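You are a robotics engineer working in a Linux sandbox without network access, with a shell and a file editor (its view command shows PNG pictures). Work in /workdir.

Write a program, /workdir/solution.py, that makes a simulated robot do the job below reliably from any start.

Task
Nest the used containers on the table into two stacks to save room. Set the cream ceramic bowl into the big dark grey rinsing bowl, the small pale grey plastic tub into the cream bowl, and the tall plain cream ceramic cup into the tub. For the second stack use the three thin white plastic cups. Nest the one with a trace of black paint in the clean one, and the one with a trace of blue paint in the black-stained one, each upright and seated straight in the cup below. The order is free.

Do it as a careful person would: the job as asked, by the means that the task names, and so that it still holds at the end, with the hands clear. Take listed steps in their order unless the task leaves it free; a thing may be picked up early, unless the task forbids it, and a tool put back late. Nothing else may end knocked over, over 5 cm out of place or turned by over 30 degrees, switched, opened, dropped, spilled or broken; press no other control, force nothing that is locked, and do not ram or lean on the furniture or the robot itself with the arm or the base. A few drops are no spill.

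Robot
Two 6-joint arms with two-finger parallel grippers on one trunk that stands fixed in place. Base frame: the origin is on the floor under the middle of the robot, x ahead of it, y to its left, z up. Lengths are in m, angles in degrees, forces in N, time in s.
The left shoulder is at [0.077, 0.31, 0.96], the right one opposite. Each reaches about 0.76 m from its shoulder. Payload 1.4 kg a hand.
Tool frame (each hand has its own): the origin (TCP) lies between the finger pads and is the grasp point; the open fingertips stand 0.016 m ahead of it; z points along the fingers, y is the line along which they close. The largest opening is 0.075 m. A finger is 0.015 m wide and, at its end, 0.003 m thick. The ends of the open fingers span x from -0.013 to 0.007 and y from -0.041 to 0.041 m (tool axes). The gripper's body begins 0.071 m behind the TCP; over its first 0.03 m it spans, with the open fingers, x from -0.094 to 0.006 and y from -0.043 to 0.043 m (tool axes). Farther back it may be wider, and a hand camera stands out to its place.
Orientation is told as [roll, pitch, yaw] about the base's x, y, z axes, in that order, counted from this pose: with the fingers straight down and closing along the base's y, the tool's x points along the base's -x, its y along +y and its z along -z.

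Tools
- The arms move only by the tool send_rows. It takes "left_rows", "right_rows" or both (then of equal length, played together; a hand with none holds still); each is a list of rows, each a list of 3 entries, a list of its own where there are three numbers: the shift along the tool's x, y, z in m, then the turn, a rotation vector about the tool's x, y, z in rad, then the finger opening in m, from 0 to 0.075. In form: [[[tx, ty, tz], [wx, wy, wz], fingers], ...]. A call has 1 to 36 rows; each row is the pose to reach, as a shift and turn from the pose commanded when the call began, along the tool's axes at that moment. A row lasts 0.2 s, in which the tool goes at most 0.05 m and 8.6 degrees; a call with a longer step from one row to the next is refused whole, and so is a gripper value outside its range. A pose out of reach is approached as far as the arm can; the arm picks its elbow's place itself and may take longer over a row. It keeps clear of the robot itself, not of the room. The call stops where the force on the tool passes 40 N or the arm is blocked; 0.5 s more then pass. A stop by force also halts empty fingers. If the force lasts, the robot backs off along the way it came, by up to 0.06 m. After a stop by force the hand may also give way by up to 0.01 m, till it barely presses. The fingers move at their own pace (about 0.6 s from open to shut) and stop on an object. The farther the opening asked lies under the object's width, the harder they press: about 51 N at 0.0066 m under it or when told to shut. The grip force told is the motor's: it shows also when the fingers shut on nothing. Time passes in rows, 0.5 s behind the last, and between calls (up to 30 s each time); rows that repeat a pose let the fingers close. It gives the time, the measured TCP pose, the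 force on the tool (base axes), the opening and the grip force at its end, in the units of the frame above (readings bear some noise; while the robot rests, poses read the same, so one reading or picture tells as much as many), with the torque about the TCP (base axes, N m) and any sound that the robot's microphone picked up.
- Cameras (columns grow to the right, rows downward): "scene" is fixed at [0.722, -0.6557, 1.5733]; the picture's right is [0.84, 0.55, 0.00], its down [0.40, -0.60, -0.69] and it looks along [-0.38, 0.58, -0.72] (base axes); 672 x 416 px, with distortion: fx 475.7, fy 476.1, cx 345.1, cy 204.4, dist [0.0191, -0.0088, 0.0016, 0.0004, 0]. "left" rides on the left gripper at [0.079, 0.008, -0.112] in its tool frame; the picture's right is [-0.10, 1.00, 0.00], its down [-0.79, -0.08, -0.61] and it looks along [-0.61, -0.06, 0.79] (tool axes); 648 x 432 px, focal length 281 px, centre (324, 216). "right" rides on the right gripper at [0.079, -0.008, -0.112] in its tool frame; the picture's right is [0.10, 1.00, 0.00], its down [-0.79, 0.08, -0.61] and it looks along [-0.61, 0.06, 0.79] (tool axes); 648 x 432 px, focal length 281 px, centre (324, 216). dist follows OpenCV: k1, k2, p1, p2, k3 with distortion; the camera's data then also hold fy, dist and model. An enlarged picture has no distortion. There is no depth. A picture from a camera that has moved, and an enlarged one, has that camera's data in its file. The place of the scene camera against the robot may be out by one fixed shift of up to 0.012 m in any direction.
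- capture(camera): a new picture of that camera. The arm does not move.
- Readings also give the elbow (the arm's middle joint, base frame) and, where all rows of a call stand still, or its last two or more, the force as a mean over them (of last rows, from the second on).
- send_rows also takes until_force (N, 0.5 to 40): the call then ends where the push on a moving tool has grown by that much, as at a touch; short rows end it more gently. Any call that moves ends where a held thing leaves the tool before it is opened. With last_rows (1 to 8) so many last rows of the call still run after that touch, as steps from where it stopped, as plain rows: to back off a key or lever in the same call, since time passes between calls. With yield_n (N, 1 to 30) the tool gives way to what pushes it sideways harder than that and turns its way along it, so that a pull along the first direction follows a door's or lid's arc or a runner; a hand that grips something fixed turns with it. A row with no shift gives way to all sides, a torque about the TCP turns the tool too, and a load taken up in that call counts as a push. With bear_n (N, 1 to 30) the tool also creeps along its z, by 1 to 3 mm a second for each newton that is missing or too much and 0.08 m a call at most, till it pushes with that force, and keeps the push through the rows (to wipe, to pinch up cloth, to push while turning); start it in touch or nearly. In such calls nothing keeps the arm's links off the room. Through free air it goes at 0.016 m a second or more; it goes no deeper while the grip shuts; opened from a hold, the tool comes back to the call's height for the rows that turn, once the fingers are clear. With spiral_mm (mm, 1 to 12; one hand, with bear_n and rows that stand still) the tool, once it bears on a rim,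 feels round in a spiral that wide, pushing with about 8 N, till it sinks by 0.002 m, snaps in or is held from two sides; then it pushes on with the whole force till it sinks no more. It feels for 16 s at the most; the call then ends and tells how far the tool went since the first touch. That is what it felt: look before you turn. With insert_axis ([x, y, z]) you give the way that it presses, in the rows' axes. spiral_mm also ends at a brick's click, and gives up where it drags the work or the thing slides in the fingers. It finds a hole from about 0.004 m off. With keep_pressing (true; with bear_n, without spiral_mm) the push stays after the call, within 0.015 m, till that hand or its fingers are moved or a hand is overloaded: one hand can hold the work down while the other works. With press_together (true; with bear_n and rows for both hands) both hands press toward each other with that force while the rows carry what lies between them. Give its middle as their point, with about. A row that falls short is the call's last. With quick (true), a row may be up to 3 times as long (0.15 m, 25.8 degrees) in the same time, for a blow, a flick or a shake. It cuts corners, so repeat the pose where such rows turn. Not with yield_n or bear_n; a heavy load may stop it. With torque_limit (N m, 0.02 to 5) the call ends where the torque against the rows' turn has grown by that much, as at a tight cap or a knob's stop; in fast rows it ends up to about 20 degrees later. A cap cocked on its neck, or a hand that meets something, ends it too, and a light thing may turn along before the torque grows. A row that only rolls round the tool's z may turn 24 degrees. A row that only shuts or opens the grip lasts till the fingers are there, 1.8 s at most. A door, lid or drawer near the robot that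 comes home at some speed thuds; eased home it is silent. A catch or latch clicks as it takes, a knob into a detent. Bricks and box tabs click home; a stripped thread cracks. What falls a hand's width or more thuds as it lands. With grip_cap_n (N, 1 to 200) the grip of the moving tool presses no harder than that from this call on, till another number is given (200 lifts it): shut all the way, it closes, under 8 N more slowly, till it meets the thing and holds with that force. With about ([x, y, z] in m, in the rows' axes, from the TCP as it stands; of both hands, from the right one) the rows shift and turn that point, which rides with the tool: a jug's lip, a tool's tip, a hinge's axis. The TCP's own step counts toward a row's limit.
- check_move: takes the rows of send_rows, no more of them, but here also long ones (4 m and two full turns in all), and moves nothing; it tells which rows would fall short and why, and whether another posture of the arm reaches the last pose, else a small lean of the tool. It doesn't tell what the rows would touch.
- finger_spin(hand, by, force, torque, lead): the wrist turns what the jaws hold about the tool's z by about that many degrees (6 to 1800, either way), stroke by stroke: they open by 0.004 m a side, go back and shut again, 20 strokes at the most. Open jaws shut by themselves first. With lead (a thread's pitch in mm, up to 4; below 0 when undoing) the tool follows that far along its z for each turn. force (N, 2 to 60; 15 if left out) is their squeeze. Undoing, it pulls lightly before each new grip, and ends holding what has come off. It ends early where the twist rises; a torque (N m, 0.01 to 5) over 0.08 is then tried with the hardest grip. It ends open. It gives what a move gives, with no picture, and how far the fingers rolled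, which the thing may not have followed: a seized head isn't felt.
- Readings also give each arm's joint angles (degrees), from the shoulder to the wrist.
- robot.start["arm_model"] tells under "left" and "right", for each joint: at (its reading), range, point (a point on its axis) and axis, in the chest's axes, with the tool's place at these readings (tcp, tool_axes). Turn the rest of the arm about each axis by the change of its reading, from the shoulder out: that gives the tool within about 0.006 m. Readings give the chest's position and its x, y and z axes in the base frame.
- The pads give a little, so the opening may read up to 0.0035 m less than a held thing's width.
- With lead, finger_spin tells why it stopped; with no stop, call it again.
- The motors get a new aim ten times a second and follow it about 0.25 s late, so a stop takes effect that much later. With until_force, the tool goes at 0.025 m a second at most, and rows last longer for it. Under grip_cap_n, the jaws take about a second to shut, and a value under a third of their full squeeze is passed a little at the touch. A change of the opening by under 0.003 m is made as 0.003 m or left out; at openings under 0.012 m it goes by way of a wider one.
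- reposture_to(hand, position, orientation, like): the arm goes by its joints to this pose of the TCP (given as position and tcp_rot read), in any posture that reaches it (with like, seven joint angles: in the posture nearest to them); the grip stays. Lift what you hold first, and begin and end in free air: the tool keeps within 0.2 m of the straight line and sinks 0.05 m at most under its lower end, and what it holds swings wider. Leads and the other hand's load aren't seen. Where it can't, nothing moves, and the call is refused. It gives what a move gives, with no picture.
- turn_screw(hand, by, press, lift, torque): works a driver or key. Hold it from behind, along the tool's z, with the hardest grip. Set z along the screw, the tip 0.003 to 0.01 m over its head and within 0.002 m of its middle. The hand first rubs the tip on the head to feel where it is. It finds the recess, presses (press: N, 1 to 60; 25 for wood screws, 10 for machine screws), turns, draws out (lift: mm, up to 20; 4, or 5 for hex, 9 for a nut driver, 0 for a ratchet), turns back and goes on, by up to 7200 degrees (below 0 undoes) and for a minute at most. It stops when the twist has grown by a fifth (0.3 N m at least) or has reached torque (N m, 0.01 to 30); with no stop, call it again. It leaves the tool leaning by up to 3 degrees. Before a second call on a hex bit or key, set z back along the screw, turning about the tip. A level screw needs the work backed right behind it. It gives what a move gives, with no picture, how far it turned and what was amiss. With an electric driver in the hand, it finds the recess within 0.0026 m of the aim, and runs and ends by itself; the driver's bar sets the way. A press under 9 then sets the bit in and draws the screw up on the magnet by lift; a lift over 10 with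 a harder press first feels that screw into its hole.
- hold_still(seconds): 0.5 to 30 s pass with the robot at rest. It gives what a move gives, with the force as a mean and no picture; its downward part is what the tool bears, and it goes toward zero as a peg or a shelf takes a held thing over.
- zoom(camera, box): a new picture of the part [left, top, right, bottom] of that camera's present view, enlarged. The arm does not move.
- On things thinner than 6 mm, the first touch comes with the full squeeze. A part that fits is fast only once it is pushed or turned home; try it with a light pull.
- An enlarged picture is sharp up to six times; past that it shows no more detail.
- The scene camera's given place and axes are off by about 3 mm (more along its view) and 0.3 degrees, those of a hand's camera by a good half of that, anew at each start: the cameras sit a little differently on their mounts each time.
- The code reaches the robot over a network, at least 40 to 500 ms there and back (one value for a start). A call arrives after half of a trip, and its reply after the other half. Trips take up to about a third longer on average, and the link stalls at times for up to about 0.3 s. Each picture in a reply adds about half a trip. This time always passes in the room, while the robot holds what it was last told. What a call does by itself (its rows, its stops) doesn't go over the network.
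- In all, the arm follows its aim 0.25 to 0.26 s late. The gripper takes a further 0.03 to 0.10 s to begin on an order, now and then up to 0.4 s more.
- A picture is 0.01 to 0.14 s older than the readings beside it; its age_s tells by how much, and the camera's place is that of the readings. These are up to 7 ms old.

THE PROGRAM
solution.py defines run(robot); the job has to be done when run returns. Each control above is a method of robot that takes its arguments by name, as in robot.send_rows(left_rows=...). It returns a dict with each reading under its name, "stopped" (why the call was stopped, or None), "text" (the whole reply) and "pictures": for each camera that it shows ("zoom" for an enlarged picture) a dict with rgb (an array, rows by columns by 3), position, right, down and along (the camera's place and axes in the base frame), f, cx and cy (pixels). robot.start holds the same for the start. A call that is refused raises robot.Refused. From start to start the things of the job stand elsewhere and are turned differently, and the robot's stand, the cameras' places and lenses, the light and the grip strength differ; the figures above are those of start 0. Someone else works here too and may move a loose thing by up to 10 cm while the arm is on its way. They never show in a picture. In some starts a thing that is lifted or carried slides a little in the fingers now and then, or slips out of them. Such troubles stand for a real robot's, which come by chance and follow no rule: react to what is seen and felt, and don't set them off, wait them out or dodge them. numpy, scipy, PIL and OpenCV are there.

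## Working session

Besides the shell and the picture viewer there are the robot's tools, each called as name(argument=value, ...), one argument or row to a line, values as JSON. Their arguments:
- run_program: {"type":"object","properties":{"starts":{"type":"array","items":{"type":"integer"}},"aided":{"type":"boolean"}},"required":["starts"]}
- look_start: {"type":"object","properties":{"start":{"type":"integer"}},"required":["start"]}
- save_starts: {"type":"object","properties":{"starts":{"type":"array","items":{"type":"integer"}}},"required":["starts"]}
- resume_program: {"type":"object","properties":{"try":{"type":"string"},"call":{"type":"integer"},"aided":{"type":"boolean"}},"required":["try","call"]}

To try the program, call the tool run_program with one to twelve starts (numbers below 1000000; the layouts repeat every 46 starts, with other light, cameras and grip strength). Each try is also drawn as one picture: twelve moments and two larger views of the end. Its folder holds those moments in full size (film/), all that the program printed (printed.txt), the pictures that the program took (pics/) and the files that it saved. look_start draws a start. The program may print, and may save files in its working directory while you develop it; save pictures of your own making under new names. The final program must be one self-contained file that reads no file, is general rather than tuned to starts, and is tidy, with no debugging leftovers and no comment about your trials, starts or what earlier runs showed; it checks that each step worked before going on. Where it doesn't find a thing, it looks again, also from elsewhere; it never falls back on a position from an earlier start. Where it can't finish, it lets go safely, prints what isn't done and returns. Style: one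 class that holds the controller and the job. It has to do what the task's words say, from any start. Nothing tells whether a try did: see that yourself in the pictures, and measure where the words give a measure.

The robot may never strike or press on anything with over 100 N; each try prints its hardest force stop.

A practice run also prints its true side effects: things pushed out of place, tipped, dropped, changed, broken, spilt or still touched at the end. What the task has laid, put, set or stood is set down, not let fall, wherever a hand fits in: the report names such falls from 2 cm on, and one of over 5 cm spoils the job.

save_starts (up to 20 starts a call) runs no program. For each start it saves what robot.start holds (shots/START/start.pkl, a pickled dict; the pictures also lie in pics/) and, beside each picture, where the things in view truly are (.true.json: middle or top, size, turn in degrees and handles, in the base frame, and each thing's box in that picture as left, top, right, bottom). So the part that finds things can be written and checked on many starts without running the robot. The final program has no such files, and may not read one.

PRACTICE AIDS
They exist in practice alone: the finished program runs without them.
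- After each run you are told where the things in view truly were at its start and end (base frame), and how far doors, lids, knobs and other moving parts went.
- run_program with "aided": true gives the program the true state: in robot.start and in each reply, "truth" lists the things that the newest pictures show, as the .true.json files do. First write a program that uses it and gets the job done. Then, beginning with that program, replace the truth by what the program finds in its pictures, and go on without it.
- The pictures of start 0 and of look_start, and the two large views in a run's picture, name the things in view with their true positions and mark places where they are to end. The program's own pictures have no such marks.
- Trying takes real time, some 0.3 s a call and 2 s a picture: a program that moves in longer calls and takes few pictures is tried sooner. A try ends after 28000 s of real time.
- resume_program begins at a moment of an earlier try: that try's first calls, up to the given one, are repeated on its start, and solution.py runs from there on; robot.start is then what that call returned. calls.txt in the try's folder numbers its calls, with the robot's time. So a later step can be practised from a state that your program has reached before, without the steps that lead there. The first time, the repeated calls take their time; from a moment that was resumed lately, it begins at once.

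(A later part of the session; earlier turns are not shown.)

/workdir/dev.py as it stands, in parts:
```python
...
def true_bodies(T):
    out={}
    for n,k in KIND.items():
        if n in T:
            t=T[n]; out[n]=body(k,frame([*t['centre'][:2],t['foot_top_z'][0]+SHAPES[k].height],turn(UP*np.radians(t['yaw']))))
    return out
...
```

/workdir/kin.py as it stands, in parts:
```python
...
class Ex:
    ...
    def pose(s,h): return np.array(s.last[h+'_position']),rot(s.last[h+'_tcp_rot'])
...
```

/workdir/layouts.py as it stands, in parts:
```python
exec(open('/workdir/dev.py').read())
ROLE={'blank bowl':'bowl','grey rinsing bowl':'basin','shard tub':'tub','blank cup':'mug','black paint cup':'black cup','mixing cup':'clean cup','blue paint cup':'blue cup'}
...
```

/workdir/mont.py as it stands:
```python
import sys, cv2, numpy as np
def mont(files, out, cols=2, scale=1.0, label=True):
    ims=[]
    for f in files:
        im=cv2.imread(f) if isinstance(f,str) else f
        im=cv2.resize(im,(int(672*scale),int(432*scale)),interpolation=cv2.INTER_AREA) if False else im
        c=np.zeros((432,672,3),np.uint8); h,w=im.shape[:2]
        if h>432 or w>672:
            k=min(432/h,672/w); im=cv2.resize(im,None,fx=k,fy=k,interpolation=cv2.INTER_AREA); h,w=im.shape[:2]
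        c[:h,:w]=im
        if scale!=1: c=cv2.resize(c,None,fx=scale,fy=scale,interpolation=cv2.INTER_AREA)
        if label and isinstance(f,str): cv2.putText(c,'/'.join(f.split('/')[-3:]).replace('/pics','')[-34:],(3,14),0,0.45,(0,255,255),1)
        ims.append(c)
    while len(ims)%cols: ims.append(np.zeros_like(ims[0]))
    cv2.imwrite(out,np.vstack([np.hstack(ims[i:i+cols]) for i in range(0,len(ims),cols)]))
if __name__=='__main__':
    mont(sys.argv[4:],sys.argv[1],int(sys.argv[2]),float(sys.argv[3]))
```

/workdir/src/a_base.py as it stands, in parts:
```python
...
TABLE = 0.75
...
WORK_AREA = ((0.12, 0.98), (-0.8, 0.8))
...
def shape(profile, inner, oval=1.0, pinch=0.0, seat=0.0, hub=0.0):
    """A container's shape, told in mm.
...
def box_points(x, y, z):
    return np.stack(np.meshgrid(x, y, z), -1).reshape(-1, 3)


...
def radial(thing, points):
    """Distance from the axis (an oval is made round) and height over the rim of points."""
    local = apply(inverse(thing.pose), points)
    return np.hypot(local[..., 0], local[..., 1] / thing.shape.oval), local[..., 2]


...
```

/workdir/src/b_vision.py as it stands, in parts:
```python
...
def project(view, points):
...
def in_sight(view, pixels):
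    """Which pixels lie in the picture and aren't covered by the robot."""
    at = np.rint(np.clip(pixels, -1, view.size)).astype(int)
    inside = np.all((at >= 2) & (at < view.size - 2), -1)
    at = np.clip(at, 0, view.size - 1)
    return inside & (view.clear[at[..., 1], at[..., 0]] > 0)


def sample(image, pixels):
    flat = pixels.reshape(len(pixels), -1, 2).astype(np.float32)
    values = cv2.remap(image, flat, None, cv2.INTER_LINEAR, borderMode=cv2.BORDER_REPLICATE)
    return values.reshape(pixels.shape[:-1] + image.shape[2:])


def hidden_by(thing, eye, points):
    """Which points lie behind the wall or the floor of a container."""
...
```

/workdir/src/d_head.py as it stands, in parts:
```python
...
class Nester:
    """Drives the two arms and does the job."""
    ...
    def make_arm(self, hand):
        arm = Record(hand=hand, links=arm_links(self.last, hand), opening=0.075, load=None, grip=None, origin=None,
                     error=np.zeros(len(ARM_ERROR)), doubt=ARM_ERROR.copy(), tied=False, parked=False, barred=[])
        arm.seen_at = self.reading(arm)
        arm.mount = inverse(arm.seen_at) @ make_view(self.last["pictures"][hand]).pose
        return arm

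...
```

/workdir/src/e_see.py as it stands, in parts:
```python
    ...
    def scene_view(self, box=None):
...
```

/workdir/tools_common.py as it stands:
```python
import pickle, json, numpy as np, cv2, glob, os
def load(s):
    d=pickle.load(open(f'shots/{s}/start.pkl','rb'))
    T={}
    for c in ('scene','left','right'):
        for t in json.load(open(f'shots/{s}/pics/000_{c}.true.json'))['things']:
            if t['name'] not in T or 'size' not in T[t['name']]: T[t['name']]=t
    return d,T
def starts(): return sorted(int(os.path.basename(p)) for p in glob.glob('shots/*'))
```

View /workdir/pics/m.png

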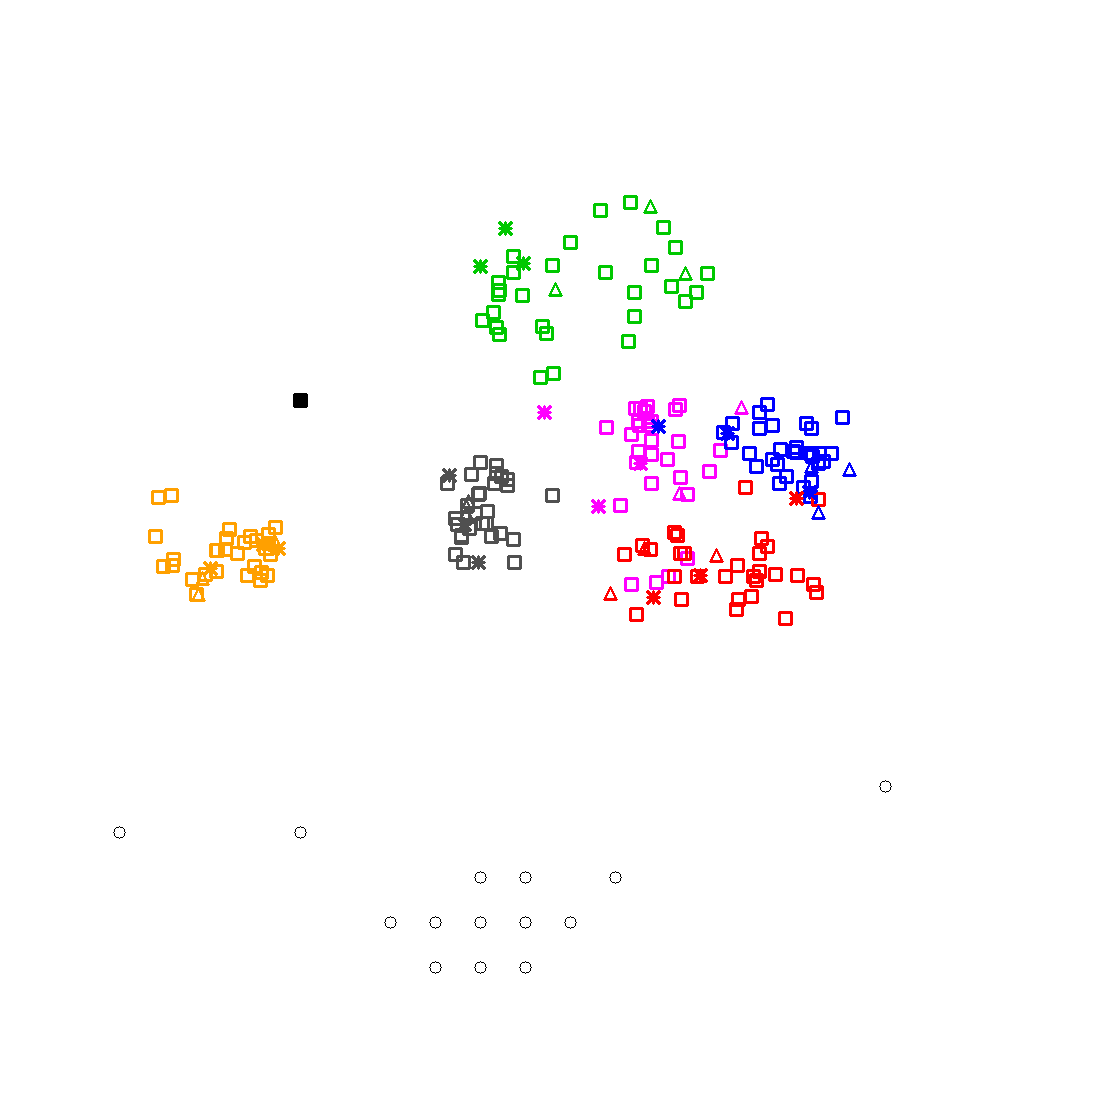

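```bash
cd /workdir && cp -r src src_v3 && cat > chart_test.py <<'EOF'
exec(open('/workdir/dev.py').read())
from scipy.ndimage import distance_transform_edt, label
CELL = 0.005
def table_chart(view, things):
    """How far the bare table reaches round each cell of the work area: up to its edge, or to what lies on it."""
    xs, ys = (np.arange(low, high, CELL) for low, high in WORK_AREA)
    grid = box_points(xs, ys, [TABLE])
    pixels = project(view, grid)
    gaps = np.min([radial(thing, grid)[0] - thing.shape.radius for thing in things], 0)
    hidden = np.any([hidden_by(thing, view.pose[:3, 3], grid) for thing in things], 0) | (gaps < 0)
    unseen = maximum_filter(hidden.reshape(len(ys), -1), 7).ravel() | ~in_sight(view, pixels)
    colours = sample(view.smooth, pixels[None])[0] + 1.0 if len(pixels) < 32000 else sample(view.smooth, pixels.reshape(len(ys), -1, 2)).reshape(-1, 3) + 1.0
    slope = np.sqrt((view.gx ** 2 + view.gy ** 2).mean(2))
    slope = sample(maximum_filter(slope, 2), pixels.reshape(len(ys), -1, 2)).ravel()
    shade = colours / np.median(colours[~unseen & (gaps < 0.06)], 0)
    plain = ~unseen & (slope < max(1.5 * view.faint, 0.012 * np.median(colours[~unseen & (gaps < 0.06)]))) & (shade.min(1) > 0.75) & (np.ptp(shade, axis=1) < 0.1)
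    return grid, plain.reshape(len(ys), -1), unseen.reshape(len(ys), -1), gaps.reshape(len(ys), -1), colours.reshape(len(ys), -1, 3), shade.reshape(len(ys), -1, 3)
class Fake:
    def __init__(s,d,p): s.start=d; s.p=p
    def capture(s,camera): return {'pictures':{'scene':s.p}}
tiles=[]
for s in map(int,sys.argv[1:]):
    d,T=load(s); n=Nester(Fake(d,d['pictures']['scene'])); B=list(true_bodies(T).values())
    v=n.scene_view()
    grid,plain,unseen,gaps,col,shade=table_chart(v,B)
    im=col[:,:,::-1].clip(0,255).astype(np.uint8).copy(); m=im.copy()
    m[plain]=(0,200,0); m[unseen]=(200,0,0)
    t=np.hstack([im,m])[::-1]; t=np.ascontiguousarray(t); cv2.putText(t,str(s),(2,15),0,0.6,(0,255,255),2); tiles.append(t)
while len(tiles)%5: tiles.append(tiles[0]*0)
cv2.imwrite('pics/m.png',np.vstack([np.hstack(tiles[i:i+5]) for i in range(0,len(tiles),5)]))
EOF
python3 chart_test.py $(seq 15 34)
```

```text
(no output)
```

View /workdir/pics/m.png

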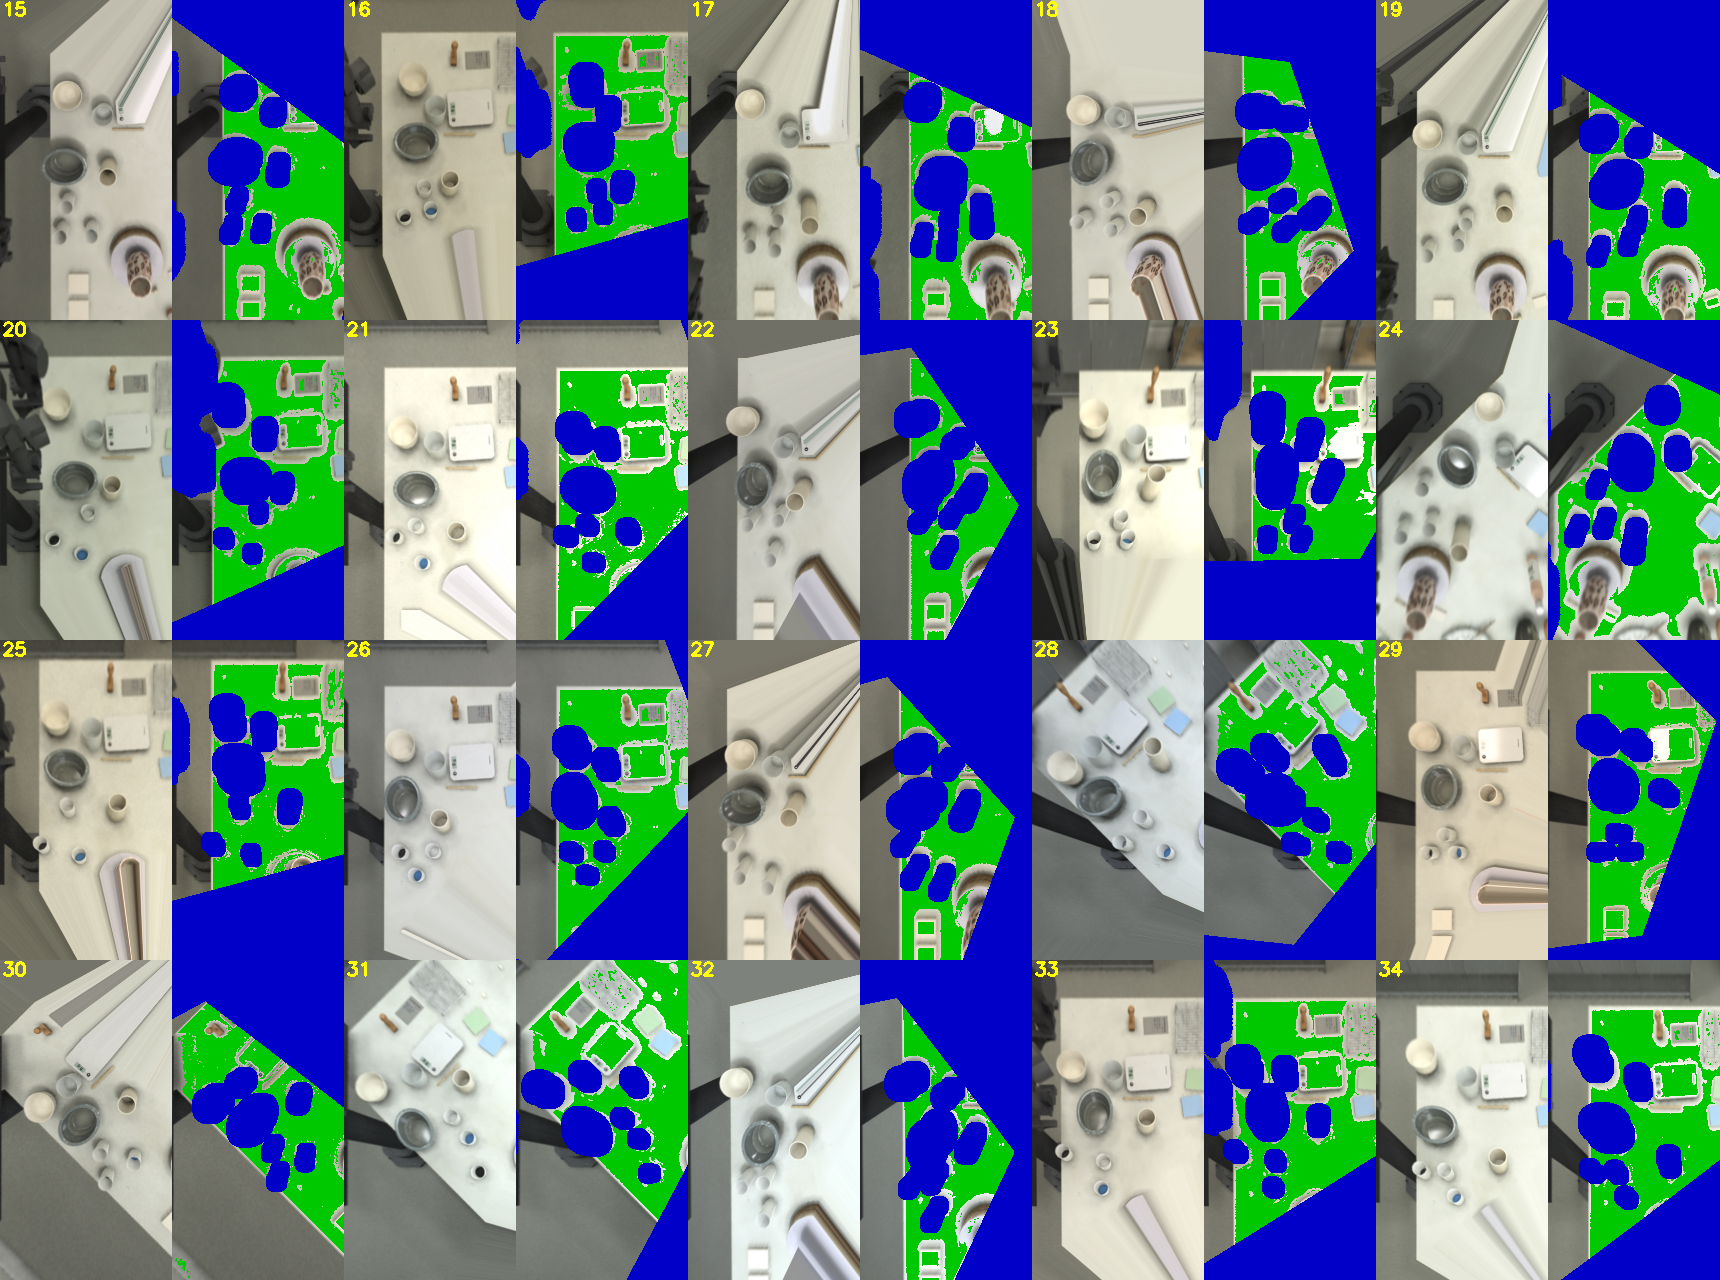

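```bash
cd /workdir; ls; wc -l src/*; cat build.sh; cat edit.py
```

```text
__pycache__
aimstat.py
aimstat2.py
body_fit.py
body_fit2.py
body_plot.py
build.sh
burst.py
burst2.py
chart_test.py
dev.py
diag.py
edit.py
exp_drop.py
exp_inject.py
final_v1.py
final_v2.py
final_v3.py
griptest.py
griptest2.py
griptest3.py
inhost_plan.py
joints.py
kin.py
lagfit.py
lagseq.pkl
lagstat.py
layouts.py
lg.sh
lying_plan.py
mont.py
near_plan.py
near_view.py
offline_plan.py
paint.pkl
paint2.py
painttest.py
pics
route_diag.py
route_test.py
runs
shots
solution.py
spare.py
src
src_bak_0633
src_old
src_v3
start0
tools_common.py
tumtest.py
  157 src/a_base.py
  381 src/b_vision.py
  190 src/c_arm.py
  226 src/d_head.py
  337 src/e_see.py
  420 src/f_job.py
  145 src/z_dev.py
 1856 total
#!/bin/bash
cd /workdir
if [ "$1" = final ]; then cat src/[a-y]_*.py | grep -v '# DEV$' > solution.py; else cat src/[a-z]_*.py > solution.py; fi
python3 -c "import ast;ast.parse(open('solution.py').read())" && wc -l solution.py
def sub(f,a,b,n=1):
    f='/workdir/src/'+f
    s=open(f).read(); assert s.count(a)>=1,(f,a)
    if n==1: assert s.count(a)==1,(f,a,s.count(a))
    open(f,'w').write(s.replace(a,b))
def between(f,a,b,new):
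    f='/workdir/src/'+f
    s=open(f).read(); assert s.count(a)==1,(f,a,s.count(a)); i=s.index(a); j=s.index(b,i+1) if b else len(s)
    open(f,'w').write(s[:i]+new+s[j:])
```

```bash
cd /workdir; cat src/a_base.py src/b_vision.py
```

```text
"""Nest the containers on the table into two stacks.

Every container is a known shape of revolution.  Its outline is fitted to the edges in the pictures: the
scene camera gives a map of the table, the hand cameras tie each arm to that map and show how a thing
sits in the fingers.  A container is carried by a pinch on its wall, just under the rim.
"""
from collections import Counter
from itertools import product

import cv2
import numpy as np
from scipy.linalg import block_diag
from scipy.ndimage import maximum_filter
from scipy.spatial.transform import Rotation

TABLE = 0.75
UP = np.array([0.0, 0.0, 1.0])
TOOL_DOWN = np.diag([-1.0, 1.0, -1.0])
HANDS = ("left", "right")
WORK_AREA = ((0.12, 0.98), (-0.8, 0.8))


class Record:
    """Named values; two records are equal only if they are the same one."""

    def __init__(self, **values):
        self.__dict__.update(values)


def shape(profile, inner, oval=1.0, pinch=0.0, seat=0.0, hub=0.0):
    """A container's shape, told in mm.

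    profile is the outside as (radius, height) from the rim to the foot, inner the radius inside the rim,
    pinch how far the fingers reach down the wall, and seat how far the foot stands above that of its host.
    hub is the height, on its axis, of the point on which a guest has to be centred to stand upright.
    """
    wall = np.array(profile) / 1000.0
    height = wall[0, 1]
    wall[:, 1] -= height
    return Record(wall=wall, radius=wall[0, 0], height=height, inner=inner / 1000.0, oval=oval,
                  pinch=pinch / 1000.0, seat=seat / 1000.0, hub=hub / 1000.0)


SHAPES = {
    "basin": shape([(107.8, 63), (93.5, 60), (70, 0)], 91.5, oval=0.785),
    "bowl": shape([(70, 55), (68, 44), (63.5, 31), (55.5, 19), (45, 10), (33, 4), (28, 0)], 67.2,
                  pinch=24, seat=12, hub=70),
    "tub": shape([(49.8, 59.5), (43.4, 2), (41.6, 0)], 48.2, pinch=22, seat=15, hub=20),
    "mug": shape([(42, 88.5), (40.3, 14), (38.8, 6), (35, 0)], 36.7, pinch=22, seat=4),
    "cup": shape([(33.9, 54.7), (27.5, 1), (26.5, 0)], 32.7, pinch=18, seat=31, hub=40),
}


# ---------------------------------------------------------------------------------------------- geometry

def unit(v):
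    return v / np.maximum(np.linalg.norm(v, axis=-1, keepdims=True), 1e-12)


def turn(vector):
    return Rotation.from_rotvec(np.reshape(vector, (-1, 3))).as_matrix().reshape(np.shape(vector) + (3,))


def turn_of(matrix):
    return Rotation.from_matrix(matrix.reshape(-1, 3, 3)).as_rotvec().reshape(matrix.shape[:-1])


def frame(position, axes=np.eye(3)):
    position = np.asarray(position, float)
    out = np.zeros(np.broadcast_shapes(position.shape[:-1], axes.shape[:-2]) + (4, 4))
    out[..., :3, :3], out[..., :3, 3], out[..., 3, 3] = axes, position, 1.0
    return out


def inverse(pose):
    return np.linalg.inv(pose)


def apply(pose, points):
    """Points after one rigid move, or after each of many."""
    shift = pose[:3, 3] if pose.ndim == 2 else pose[..., None, :3, 3]
    return points @ np.swapaxes(pose[..., :3, :3], -1, -2) + shift


def motion(twist, pivot):
    """The rigid move that turns by twist[3:] about the pivot and then shifts by twist[:3]."""
    axes = turn(twist[..., 3:])
    return frame(pivot + twist[..., :3] - axes @ pivot, axes)


def nudged(pose, twist):
    """A pose turned on the spot and shifted, both in the base's axes."""
    return frame(pose[..., :3, 3] + twist[..., :3], turn(twist[..., 3:]) @ pose[..., :3, :3])


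def shifted(pose, shift):
    return frame(pose[..., :3, 3] + shift, pose[..., :3, :3])


def twist_between(start, end):
    """The twist by which start is nudged into end."""
    return np.concatenate([end[..., :3, 3] - start[..., :3, 3],
                           turn_of(end[..., :3, :3] @ np.swapaxes(start[..., :3, :3], -1, -2))], -1)


def box_points(x, y, z):
    return np.stack(np.meshgrid(x, y, z), -1).reshape(-1, 3)


def lean_of(pose):
    """Degrees by which a container's axis is off the vertical."""
    return np.degrees(np.arccos(np.clip(pose[2, 2], -1, 1)))


def is_fallen(thing):
    return lean_of(thing.pose) > 12


def body(kind, pose):
    """A container; the pose has its origin in the middle of the rim and its z along the axis."""
    return Record(kind=kind, shape=SHAPES[kind], pose=pose, name=kind, host=None, marks=np.zeros(3))


def apart(one, other):
    return np.linalg.norm(one.pose[:2, 3] - other.pose[:2, 3])


def ring(form, radius, z, count=72):
    angle = np.linspace(0, 2 * np.pi, count, endpoint=False)
    return np.stack([radius * np.cos(angle), radius * form.oval * np.sin(angle), np.full(count, z)], -1)


def radial(thing, points):
    """Distance from the axis (an oval is made round) and height over the rim of points."""
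    local = apply(inverse(thing.pose), points)
    return np.hypot(local[..., 0], local[..., 1] / thing.shape.oval), local[..., 2]


def wall_radius(form, z):
    return np.interp(z, form.wall[::-1, 1], form.wall[::-1, 0])


def skin(form):
    """Points all over the outside of a container."""
    return np.concatenate([ring(form, wall_radius(form, z), z, 20) for z in np.linspace(0, -form.height, 5)])


def lowest_of(thing):
    return apply(thing.pose, skin(thing.shape))[:, 2].min()


def foot_of(thing):
    return apply(thing.pose, -UP * thing.shape.height)


def moved(things, move):
    return [body(thing.kind, move @ thing.pose) for thing in things]


# ------------------------------------------------------------------------------------------------ vision

BINS = 12
FEWEST_MARKS = 14


def make_view(picture):
    """A picture with its camera, made ready for looking for edges."""
    rgb = picture["rgb"].astype(np.float32)
    axes, _, back = np.linalg.svd(np.column_stack([picture[k] for k in ("right", "down", "along")]))
    smooth = cv2.GaussianBlur(rgb, (0, 0), 0.9)
    gx = cv2.Sobel(smooth, cv2.CV_32F, 1, 0, scale=1 / 8)
    gy = cv2.Sobel(smooth, cv2.CV_32F, 0, 1, scale=1 / 8)
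    grain = float(np.percentile(np.sqrt((gx ** 2 + gy ** 2).mean(2)), 35))
    return Record(rgb=rgb, smooth=smooth, gx=gx, gy=gy, faint=max(0.6, 2.0 * grain),
                  pose=frame(picture["position"], axes @ back), dist=picture.get("dist"),
                  focal=np.array([picture["f"], picture.get("fy", picture["f"])]),
                  centre=np.array([picture["cx"], picture["cy"]]) - 0.5,
                  size=np.array(rgb.shape[1::-1]), clear=np.ones(rgb.shape[:2], np.uint8), fields={})


def project(view, points):
    local = (points - view.pose[:3, 3]) @ view.pose[:3, :3]
    xy = local[..., :2] / np.maximum(local[..., 2:], 1e-3)
    if view.dist is not None:
        k1, k2, p1, p2, k3 = view.dist
        x, y = xy[..., 0], xy[..., 1]
        r2 = np.minimum(x * x + y * y, 1.5)
        gain = 1 + r2 * (k1 + r2 * (k2 + r2 * k3))
        xy = np.stack([x * gain + 2 * p1 * x * y + p2 * (r2 + 2 * x * x),
                       y * gain + p1 * (r2 + 2 * y * y) + 2 * p2 * x * y], -1)
    return xy * view.focal + view.centre


def in_sight(view, pixels):
    """Which pixels lie in the picture and aren't covered by the robot."""
    at = np.rint(np.clip(pixels, -1, view.size)).astype(int)
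    inside = np.all((at >= 2) & (at < view.size - 2), -1)
    at = np.clip(at, 0, view.size - 1)
    return inside & (view.clear[at[..., 1], at[..., 0]] > 0)


def sample(image, pixels):
    flat = pixels.reshape(len(pixels), -1, 2).astype(np.float32)
    values = cv2.remap(image, flat, None, cv2.INTER_LINEAR, borderMode=cv2.BORDER_REPLICATE)
    return values.reshape(pixels.shape[:-1] + image.shape[2:])


def hidden_by(thing, eye, points):
    """Which points lie behind the wall or the floor of a container."""
    form = thing.shape
    to_local = inverse(thing.pose)
    start, ends = apply(to_local, eye), apply(to_local, points)
    rays = ends - start
    rise = np.where(np.abs(rays[:, 2]) < 1e-6, 1e-6, rays[:, 2])
    share = np.sort(np.clip((np.array([0.0, -form.height])[:, None] - start[2]) / rise, 0, 1), 0)
    steps = share[0] + np.linspace(0, 1, 14)[:, None] * (share[1] - share[0])
    way = start + steps[..., None] * rays
    off = np.hypot(way[..., 0], way[..., 1] / form.oval) - wall_radius(form, way[..., 2])
    through_wall = (off.min(0) < 0.001) & (off.max(0) > form.inner - form.radius - 0.001)
    through_floor = (off.min(0) < 0) & (np.minimum(start[2], ends[:, 2]) < -form.height)
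    return (share[1] > share[0]) & (through_wall | through_floor)


def outline(thing, eye, others=(), count=64):
    """Points and tangents of the edges that a container shows to an eye."""
    form = thing.shape
    local_eye = apply(inverse(thing.pose), eye)
    rim = ring(form, form.radius, 0.0, count)
    points, tangents = [], []

    def add_ring(circle, keep):
        points.append(circle[keep])
        tangents.append((np.roll(circle, -1, 0) - np.roll(circle, 1, 0))[keep])

    from_above = local_eye[2] > 0.08 * np.linalg.norm(local_eye)
    everywhere = np.ones(count, bool)
    if from_above:
        add_ring(ring(form, form.inner, 0.0, count), everywhere)
    if form.oval < 1:
        add_ring(rim, everywhere)
    else:
        mesh = np.concatenate([ring(form, r, z, count) for r, z in form.wall])
        ahead = unit(mesh.mean(0) - local_eye)
        across = np.linalg.svd(ahead[None])[2][1:]
        rays = mesh - local_eye
        flat = (rays @ across.T) / np.maximum(rays @ ahead, 1e-3)[:, None]
        hull = cv2.convexHull(flat.astype(np.float32) * 1000, returnPoints=False).ravel()
        add_ring(rim, everywhere if from_above else np.isin(np.arange(count), hull))
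        after = np.roll(hull, -1)
        length = np.linalg.norm(flat[after] - flat[hull], axis=1)
        spacing = length.sum() / (1.3 * count)
        length[(hull < count) & (after < count)] = 0
        run = np.cumsum(length)
        marks = np.arange(spacing / 2, run[-1], spacing)
        edge = np.searchsorted(run, marks)
        chord = mesh[after[edge]] - mesh[hull[edge]]
        points.append(mesh[after[edge]] - chord * ((run[edge] - marks) / length[edge])[:, None])
        tangents.append(chord)
    points = apply(thing.pose, np.concatenate(points))
    tangents = unit(np.concatenate(tangents)) @ thing.pose[:3, :3].T
    keep = np.ones(len(points), bool)
    for other in others:
        if other is not thing:
            keep &= ~hidden_by(other, eye, points)
    return points[keep], tangents[keep]


def edge_field(view, spread):
    """For each direction, how clear an edge that runs that way lies within some pixels of each pixel."""
    if spread not in view.fields:
        xx, xy, yy = ((a * b).mean(2) for a, b in ((view.gx, view.gx), (view.gx, view.gy), (view.gy, view.gy)))
        energy = xx + yy + 1e-9
        strength = energy / (energy + view.faint ** 2) * view.clear
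        kernel = cv2.getStructuringElement(cv2.MORPH_ELLIPSE, (2 * spread + 1, 2 * spread + 1))
        layers = []
        for angle in np.arange(BINS) * np.pi / BINS:
            c, s = np.float32(np.cos(angle)), np.float32(np.sin(angle))
            share = (xx * s * s - 2 * xy * s * c + yy * c * c) / energy
            layers.append(cv2.dilate(strength * share ** 6, kernel))
        layers = np.array(layers)
        view.fields[spread] = layers - 0.6 * np.roll(layers, BINS // 2, 0)
    return view.fields[spread]


def sweep(view, points, tangents, moves, spread):
    """How well the picture shows these edges after each of the rigid moves."""
    field = edge_field(view, spread)
    scores = []
    for part in np.array_split(moves, 1 + len(moves) // 1000):
        pixels = project(view, apply(part, points))
        heading = project(view, apply(part, points + 0.001 * tangents)) - pixels
        way = np.rint(np.arctan2(heading[..., 1], heading[..., 0]) * BINS / np.pi).astype(int) % BINS
        seen = in_sight(view, pixels)
        at = np.rint(np.clip(pixels, 0, view.size - 1)).astype(int)
        total = (field[way, at[..., 1], at[..., 0]] * seen).sum(1)
        scores.append(total / np.maximum(seen.sum(1), 0.7 * len(points)))
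    return np.concatenate(scores)


def edges_in_sight(view, things, others, count=64):
    parts = [outline(thing, view.pose[:3, 3], list(others) + list(things), count) for thing in things]
    points, tangents = (np.concatenate(column) for column in zip(*parts))
    seen = in_sight(view, project(view, points))
    return points[seen], tangents[seen]


def edge_marks(view, things, others, reach):
    """For each outline point in sight: its pixel normal and the edge strength along that normal."""
    points, tangents = edges_in_sight(view, things, others)
    if len(points) < FEWEST_MARKS:
        return None
    pixels = project(view, points)
    along = unit(project(view, points + 0.0005 * tangents) - pixels)
    normal = along[:, ::-1] * [1, -1]
    offsets = np.arange(-reach, reach + 0.01, 0.5)
    line = pixels[:, None] + offsets[:, None] * normal[:, None]
    patch = line[:, :, None] + np.array([-2.0, 0.0, 2.0])[:, None] * along[:, None, None]
    gx, gy = sample(view.gx, patch).mean(2), sample(view.gy, patch).mean(2)
    across = ((gx * normal[:, :1, None] + gy * normal[:, 1:, None]) ** 2).mean(2)
    askew = ((gx * along[:, :1, None] + gy * along[:, 1:, None]) ** 2).mean(2)
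    peak = np.ones_like(across, bool)
    peak[:, 1:-1] = (across[:, 1:-1] >= across[:, :-2]) & (across[:, 1:-1] > across[:, 2:])
    peak[:, [0, -1]] = False
    strength = across / (across + 6 * askew + view.faint ** 2) * peak * in_sight(view, line)
    return Record(points=points, pixels=pixels, normal=normal, offsets=offsets, strength=strength)


def doubt_of(shift, degrees):
    """Covariance of a twist, from the spreads along and about the base's axes."""
    return np.diag(np.concatenate([np.ones(3) * shift, np.ones(3) * np.radians(degrees)]) ** 2)


def fit(view, things, others, doubt, pivot, twist, widths):
    """Move containers as one rigid group till their outlines lie on the picture's edges.

    Gives the move, its twist about the pivot with a covariance, and the support: the share of the
    outline in sight that lies on an edge.
    """
    prior = np.linalg.inv(doubt)
    for width in widths:
        move = motion(twist, pivot)
        marks = edge_marks(view, moved(things, move), others, np.ceil(2.5 * width))
        if marks is None:
            return Record(move=np.eye(4), twist=np.zeros(6), doubt=doubt, support=0.0, count=0)
        lever = marks.points - pivot - twist[:3]
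        nudges = [np.broadcast_to(e, lever.shape) for e in np.eye(3)] + [np.cross(e, lever) for e in np.eye(3)]
        slope = np.stack([((project(view, marks.points + 1e-4 * n) - marks.pixels) * marks.normal).sum(1) / 1e-4
                          for n in nudges], 1)
        step = np.zeros(6)
        for _ in range(6):
            near = marks.strength * np.exp(-0.5 * ((marks.offsets - (slope @ step)[:, None]) / width) ** 2)
            total = near.sum(1)
            aim = (near * marks.offsets).sum(1) / (total + 1e-9)
            weight = total / (total + 0.3) / (3 * width ** 2)
            normal = (slope.T * weight) @ slope + prior
            step = np.linalg.solve(normal, slope.T @ (weight * aim) - prior @ twist)
        twist = twist + step
    hit = near.max(1)
    return Record(move=motion(twist, pivot), twist=twist, doubt=np.linalg.inv(normal), support=hit.mean(),
                  count=len(hit))


def locate(view, things, others, doubt, pivot=None):
    """Like fit, but first searches all over the range that the doubt allows."""
    pivot = things[0].pose[:3, 3] if pivot is None else pivot
    others = [other for other in others if other not in things]
    points, tangents = edges_in_sight(view, things, others, 40 if len(things) < 3 else 24)
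    starts, fine = [np.zeros(6)], max(1.0, view.focal[0] / 2000)
    if len(points) >= FEWEST_MARKS / 2:
        dice = np.random.default_rng(0)
        root = np.linalg.cholesky(doubt)
        draws = dice.standard_normal((1500, 6))
        strays = project(view, apply(motion(draws[:50] @ root.T, pivot), points)) - project(view, points)
        blur, scale = np.median(np.linalg.norm(strays, axis=-1)), 1.0
        while scale == 1.0 or blur * scale > 3:
            moves = motion(draws @ root.T, pivot)
            scores = sweep(view, points, tangents, moves, int(np.clip(blur * scale / 4, 1, 12)))
            best = draws[np.argsort(0.004 * (draws ** 2).sum(1) - scores)[:30]]
            scale *= 0.45
            draws = np.concatenate([best, np.repeat(best, 30, 0) + scale * dice.standard_normal((900, 6))])
        starts = best[[0, 4, 12]] @ root.T
    fits = [fit(view, things, others, doubt, pivot, start, fine * np.array([3, 2, 1.5, 1, 1])) for start in starts]
    return max(fits, key=lambda f: f.support - 0.002 * f.twist @ np.linalg.solve(doubt, f.twist))


def standing(kind):
    return body(kind, frame(UP * (TABLE + SHAPES[kind].height)))


def stood_up(pose, form, eye):
    """A pose that was seen from an eye, slid along the line of sight till it stands upright on the table."""
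    share = (TABLE + form.height - eye[2]) / (pose[2, 3] - eye[2])
    return frame(eye + share * (pose[:3, 3] - eye), turn(UP * np.arctan2(pose[1, 0], pose[0, 0])))


def candidates(view, stack, count, area, known):
    """The likeliest level moves that bring a stack to where the view shows one like it, the best first."""
    top = stack[-1]
    form, pivot = top.shape, top.pose[:3, 3]
    oval = form.oval < 1
    step = 0.007 if oval else 0.0035
    xs, ys = (np.arange(low, high, step) for low, high in area)
    grid = box_points(xs, ys, [pivot[2]])
    pixels = project(view, grid)
    seen = np.all((pixels > 0) & (pixels < view.size), 1)
    for other in known:
        seen &= radial(other, grid)[0] > other.shape.radius
    if not seen.any():
        return []
    distance = np.median(np.linalg.norm(grid[seen] - view.pose[:3, 3], axis=1))
    spread = int(np.clip(round(0.6 * step * view.focal[0] / distance), 1, 8))
    circles = [apply(top.pose, ring(form, r, 0.0, 48)[k::2]) for k, r in enumerate((form.radius, form.inner))]
    tangents = unit(np.concatenate([np.roll(c, -1, 0) - np.roll(c, 1, 0) for c in circles]))
    yaws = np.radians(np.arange(0, 180, 15)) if oval else [0.0]
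    twists = np.array([np.c_[grid - pivot, np.tile(UP * yaw, (len(grid), 1))] for yaw in yaws])
    scores = np.zeros((len(yaws), len(grid)))
    for row, twist in zip(scores, twists):
        row[seen] = sweep(view, np.concatenate(circles), tangents, motion(twist[seen], pivot), spread)
    chart = scores.max(0).reshape(len(ys), len(xs))
    peaks = np.flatnonzero((chart == maximum_filter(chart, 7)) & (chart > 0.15))
    found = []
    for k in peaks[np.argsort(-chart.ravel()[peaks])][:3 * count]:
        move = motion(twists[scores[:, k].argmax(), k], pivot)
        result = fit(view, moved(stack, move), known, doubt_of([0.01, 0.01, 0.005], [0.3, 0.3, 15]), grid[k],
                     np.zeros(6), (1.5 * spread, spread, 1, 1))
        guess = Record(stack=stack, move=result.move @ move, support=result.support, place=grid[k] + result.twist[:3])
        if result.count and all(np.linalg.norm((guess.place - other.place)[:2]) > 0.008 for other in found):
            found.append(guess)
    return sorted(found, key=lambda guess: -guess.support)[:count]


def unexplained(view, known):
    """The view without the edges that known containers account for."""
    clear = view.clear.copy()
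    for thing in known:
        for x, y in project(view, edges_in_sight(view, [thing], known, 256)[0]):
            cv2.circle(clear, (round(x), round(y)), 2, 0, -1)
    return Record(**{**vars(view), "clear": clear, "fields": {}})


def attitudes(kind, place):
    """A container at a place, in all the ways in which it may lean or lie, on the table or on something."""
    for lean, raised in product(np.radians([0, 15, 30, 45, 65, 88]), (0.0, 0.03, 0.06)):
        for yaw in np.linspace(0, 2 * np.pi, 1 + int(18 * np.sin(lean)), endpoint=False):
            thing = body(kind, frame([*place[:2], 0.0], turn(yaw * UP) @ turn([0.0, lean, 0.0])))
            yield body(kind, shifted(thing.pose, (TABLE + raised - lowest_of(thing)) * UP))


def could_rest(thing, known):
    """Whether a container is neither in the table, nor high in the air, nor in the wall of another one."""
    middle = (thing.pose[:3, 3] + foot_of(thing)) / 2
    points = middle + 0.75 * (apply(thing.pose, skin(thing.shape)) - middle)
    return -0.012 < lowest_of(thing) - TABLE < 0.08 and not any(hidden_by(k, middle, points).any() for k in known)


def tumbled(view, kind, place, known):
    """The ways in which a view may show a container that has fallen near a place, the likeliest first."""
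    rest, eye = unexplained(view, known), view.pose[:3, 3]
    shifts = box_points(*[np.arange(-0.15, 0.15, 0.007)] * 2, [0.0])
    spread = int(np.clip(round(0.004 * view.focal[0] / np.linalg.norm(place - eye)), 1, 8))
    guesses, found = [], []
    for thing in attitudes(kind, place):
        scores = sweep(rest, *outline(thing, eye, count=20), frame(shifts), spread)
        guesses.append((scores.max(), shifted(thing.pose, shifts[scores.argmax()])))
    for _, pose in sorted(guesses, key=lambda guess: -guess[0])[:40]:
        result = fit(rest, [body(kind, pose)], known, doubt_of(0.015, 10), pose[:3, 3], np.zeros(6),
                     (1.5 * spread, spread, spread, 2, 1.5, 1, 1))
        thing = body(kind, result.move @ pose)
        if result.count > 50 and result.support > 0.45 and has_its_colour(view, thing, known):
            found.append((result.support, thing))
    return [thing for _, thing in sorted(found, key=lambda find: -find[0])]


def colours_at(view, points, blockers):
    """The picture's colours at those of the points that are in sight."""
    keep = in_sight(view, project(view, points))
    for blocker in blockers:
        keep &= ~hidden_by(blocker, view.pose[:3, 3], points)
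    return sample(view.smooth, project(view, points[keep])[None])[0] + 1.0 if keep.any() else np.zeros((0, 3))


def wall_colours(view, thing, others):
    """Colours of a container's wall a little under the rim: of the inside, or else of the outside."""
    form = thing.shape
    for gap in (form.inner - form.radius - 0.002, 0.002):
        points = np.concatenate([ring(form, wall_radius(form, z) + gap, z, 48) for z in (-0.008, -0.014, -0.02)])
        colours = colours_at(view, apply(thing.pose, points), [thing, *others])
        if len(colours) >= 10:
            break
    return colours


def has_its_colour(view, thing, others):
    """Whether a container is as plain, as bright and as warm in tone against the table as its kind is."""
    form = thing.shape
    around = np.concatenate([ring(form, form.radius + gap, TABLE, 48) for gap in (0.02, 0.035, 0.05, 0.08, 0.11)])
    table = colours_at(view, around + thing.pose[:3, 3] * [1, 1, 0], [thing, *others])
    wall = wall_colours(view, thing, others)
    if len(table) < 10 or len(wall) < 10:
        return False
    red, green, blue = np.median(wall, 0) / np.median(table, 0)
    warmth, mottle = np.log(red / blue), np.log(wall[:, 0] / wall[:, 2]).std()
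    if thing.kind == "basin":
        return green < 0.6
    return mottle < 0.06 and green > 0.5 and (warmth > 0.05 if thing.kind in ("bowl", "mug") else abs(warmth) < 0.08)


def looks_bare(view, spot, others):
    """Whether the table is plain and light where a container is to stand."""
    form = spot.shape
    disc = np.concatenate([ring(form, r, -form.height, 36) for r in np.arange(0.005, form.radius + 0.025, 0.005)])
    colours = colours_at(view, apply(spot.pose, disc), others)
    if len(colours) < 0.7 * len(disc):
        return False
    usual = np.median(colours, 0)
    return np.abs(colours / usual - 1).max() < 0.12 and usual[1] > 0.7 * np.percentile(view.rgb[..., 1], 90)


def floor_marks(view, cup, others):
    """The shares of a cup's floor that a view shows as plain, as black and as blue."""
    form = cup.shape
    floor = np.concatenate([ring(form, r, 0.004 - form.height, int(2000 * r)) for r in np.arange(0.004, 0.023, 0.003)])
    seen, wall = colours_at(view, apply(cup.pose, floor), [cup, *others]), wall_colours(view, cup, others)
    if len(wall) < 8:
        return np.zeros(3)
    red, green, blue = (seen / np.median(wall, 0)).T
    is_blue = (blue > 1.4 * red) & (blue > 0.25)
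    return np.sum([(green > 0.6) & (blue < 1.15 * red), (green < 0.4) & ~is_blue, is_blue], 1) / len(floor)


def paint_of(cup):
    """What lies in a cup, by all views so far.  Wet paint may glare like a plain floor, so stains count first."""
    plain, black, blue = cup.marks
    if cup.name != cup.kind:
        return cup.name.split()[0]
    if max(black, blue) > 0.1:
        return "black" if black > blue else "blue"
    return "clean" if plain > 0.4 and black + blue < 0.03 else None
```

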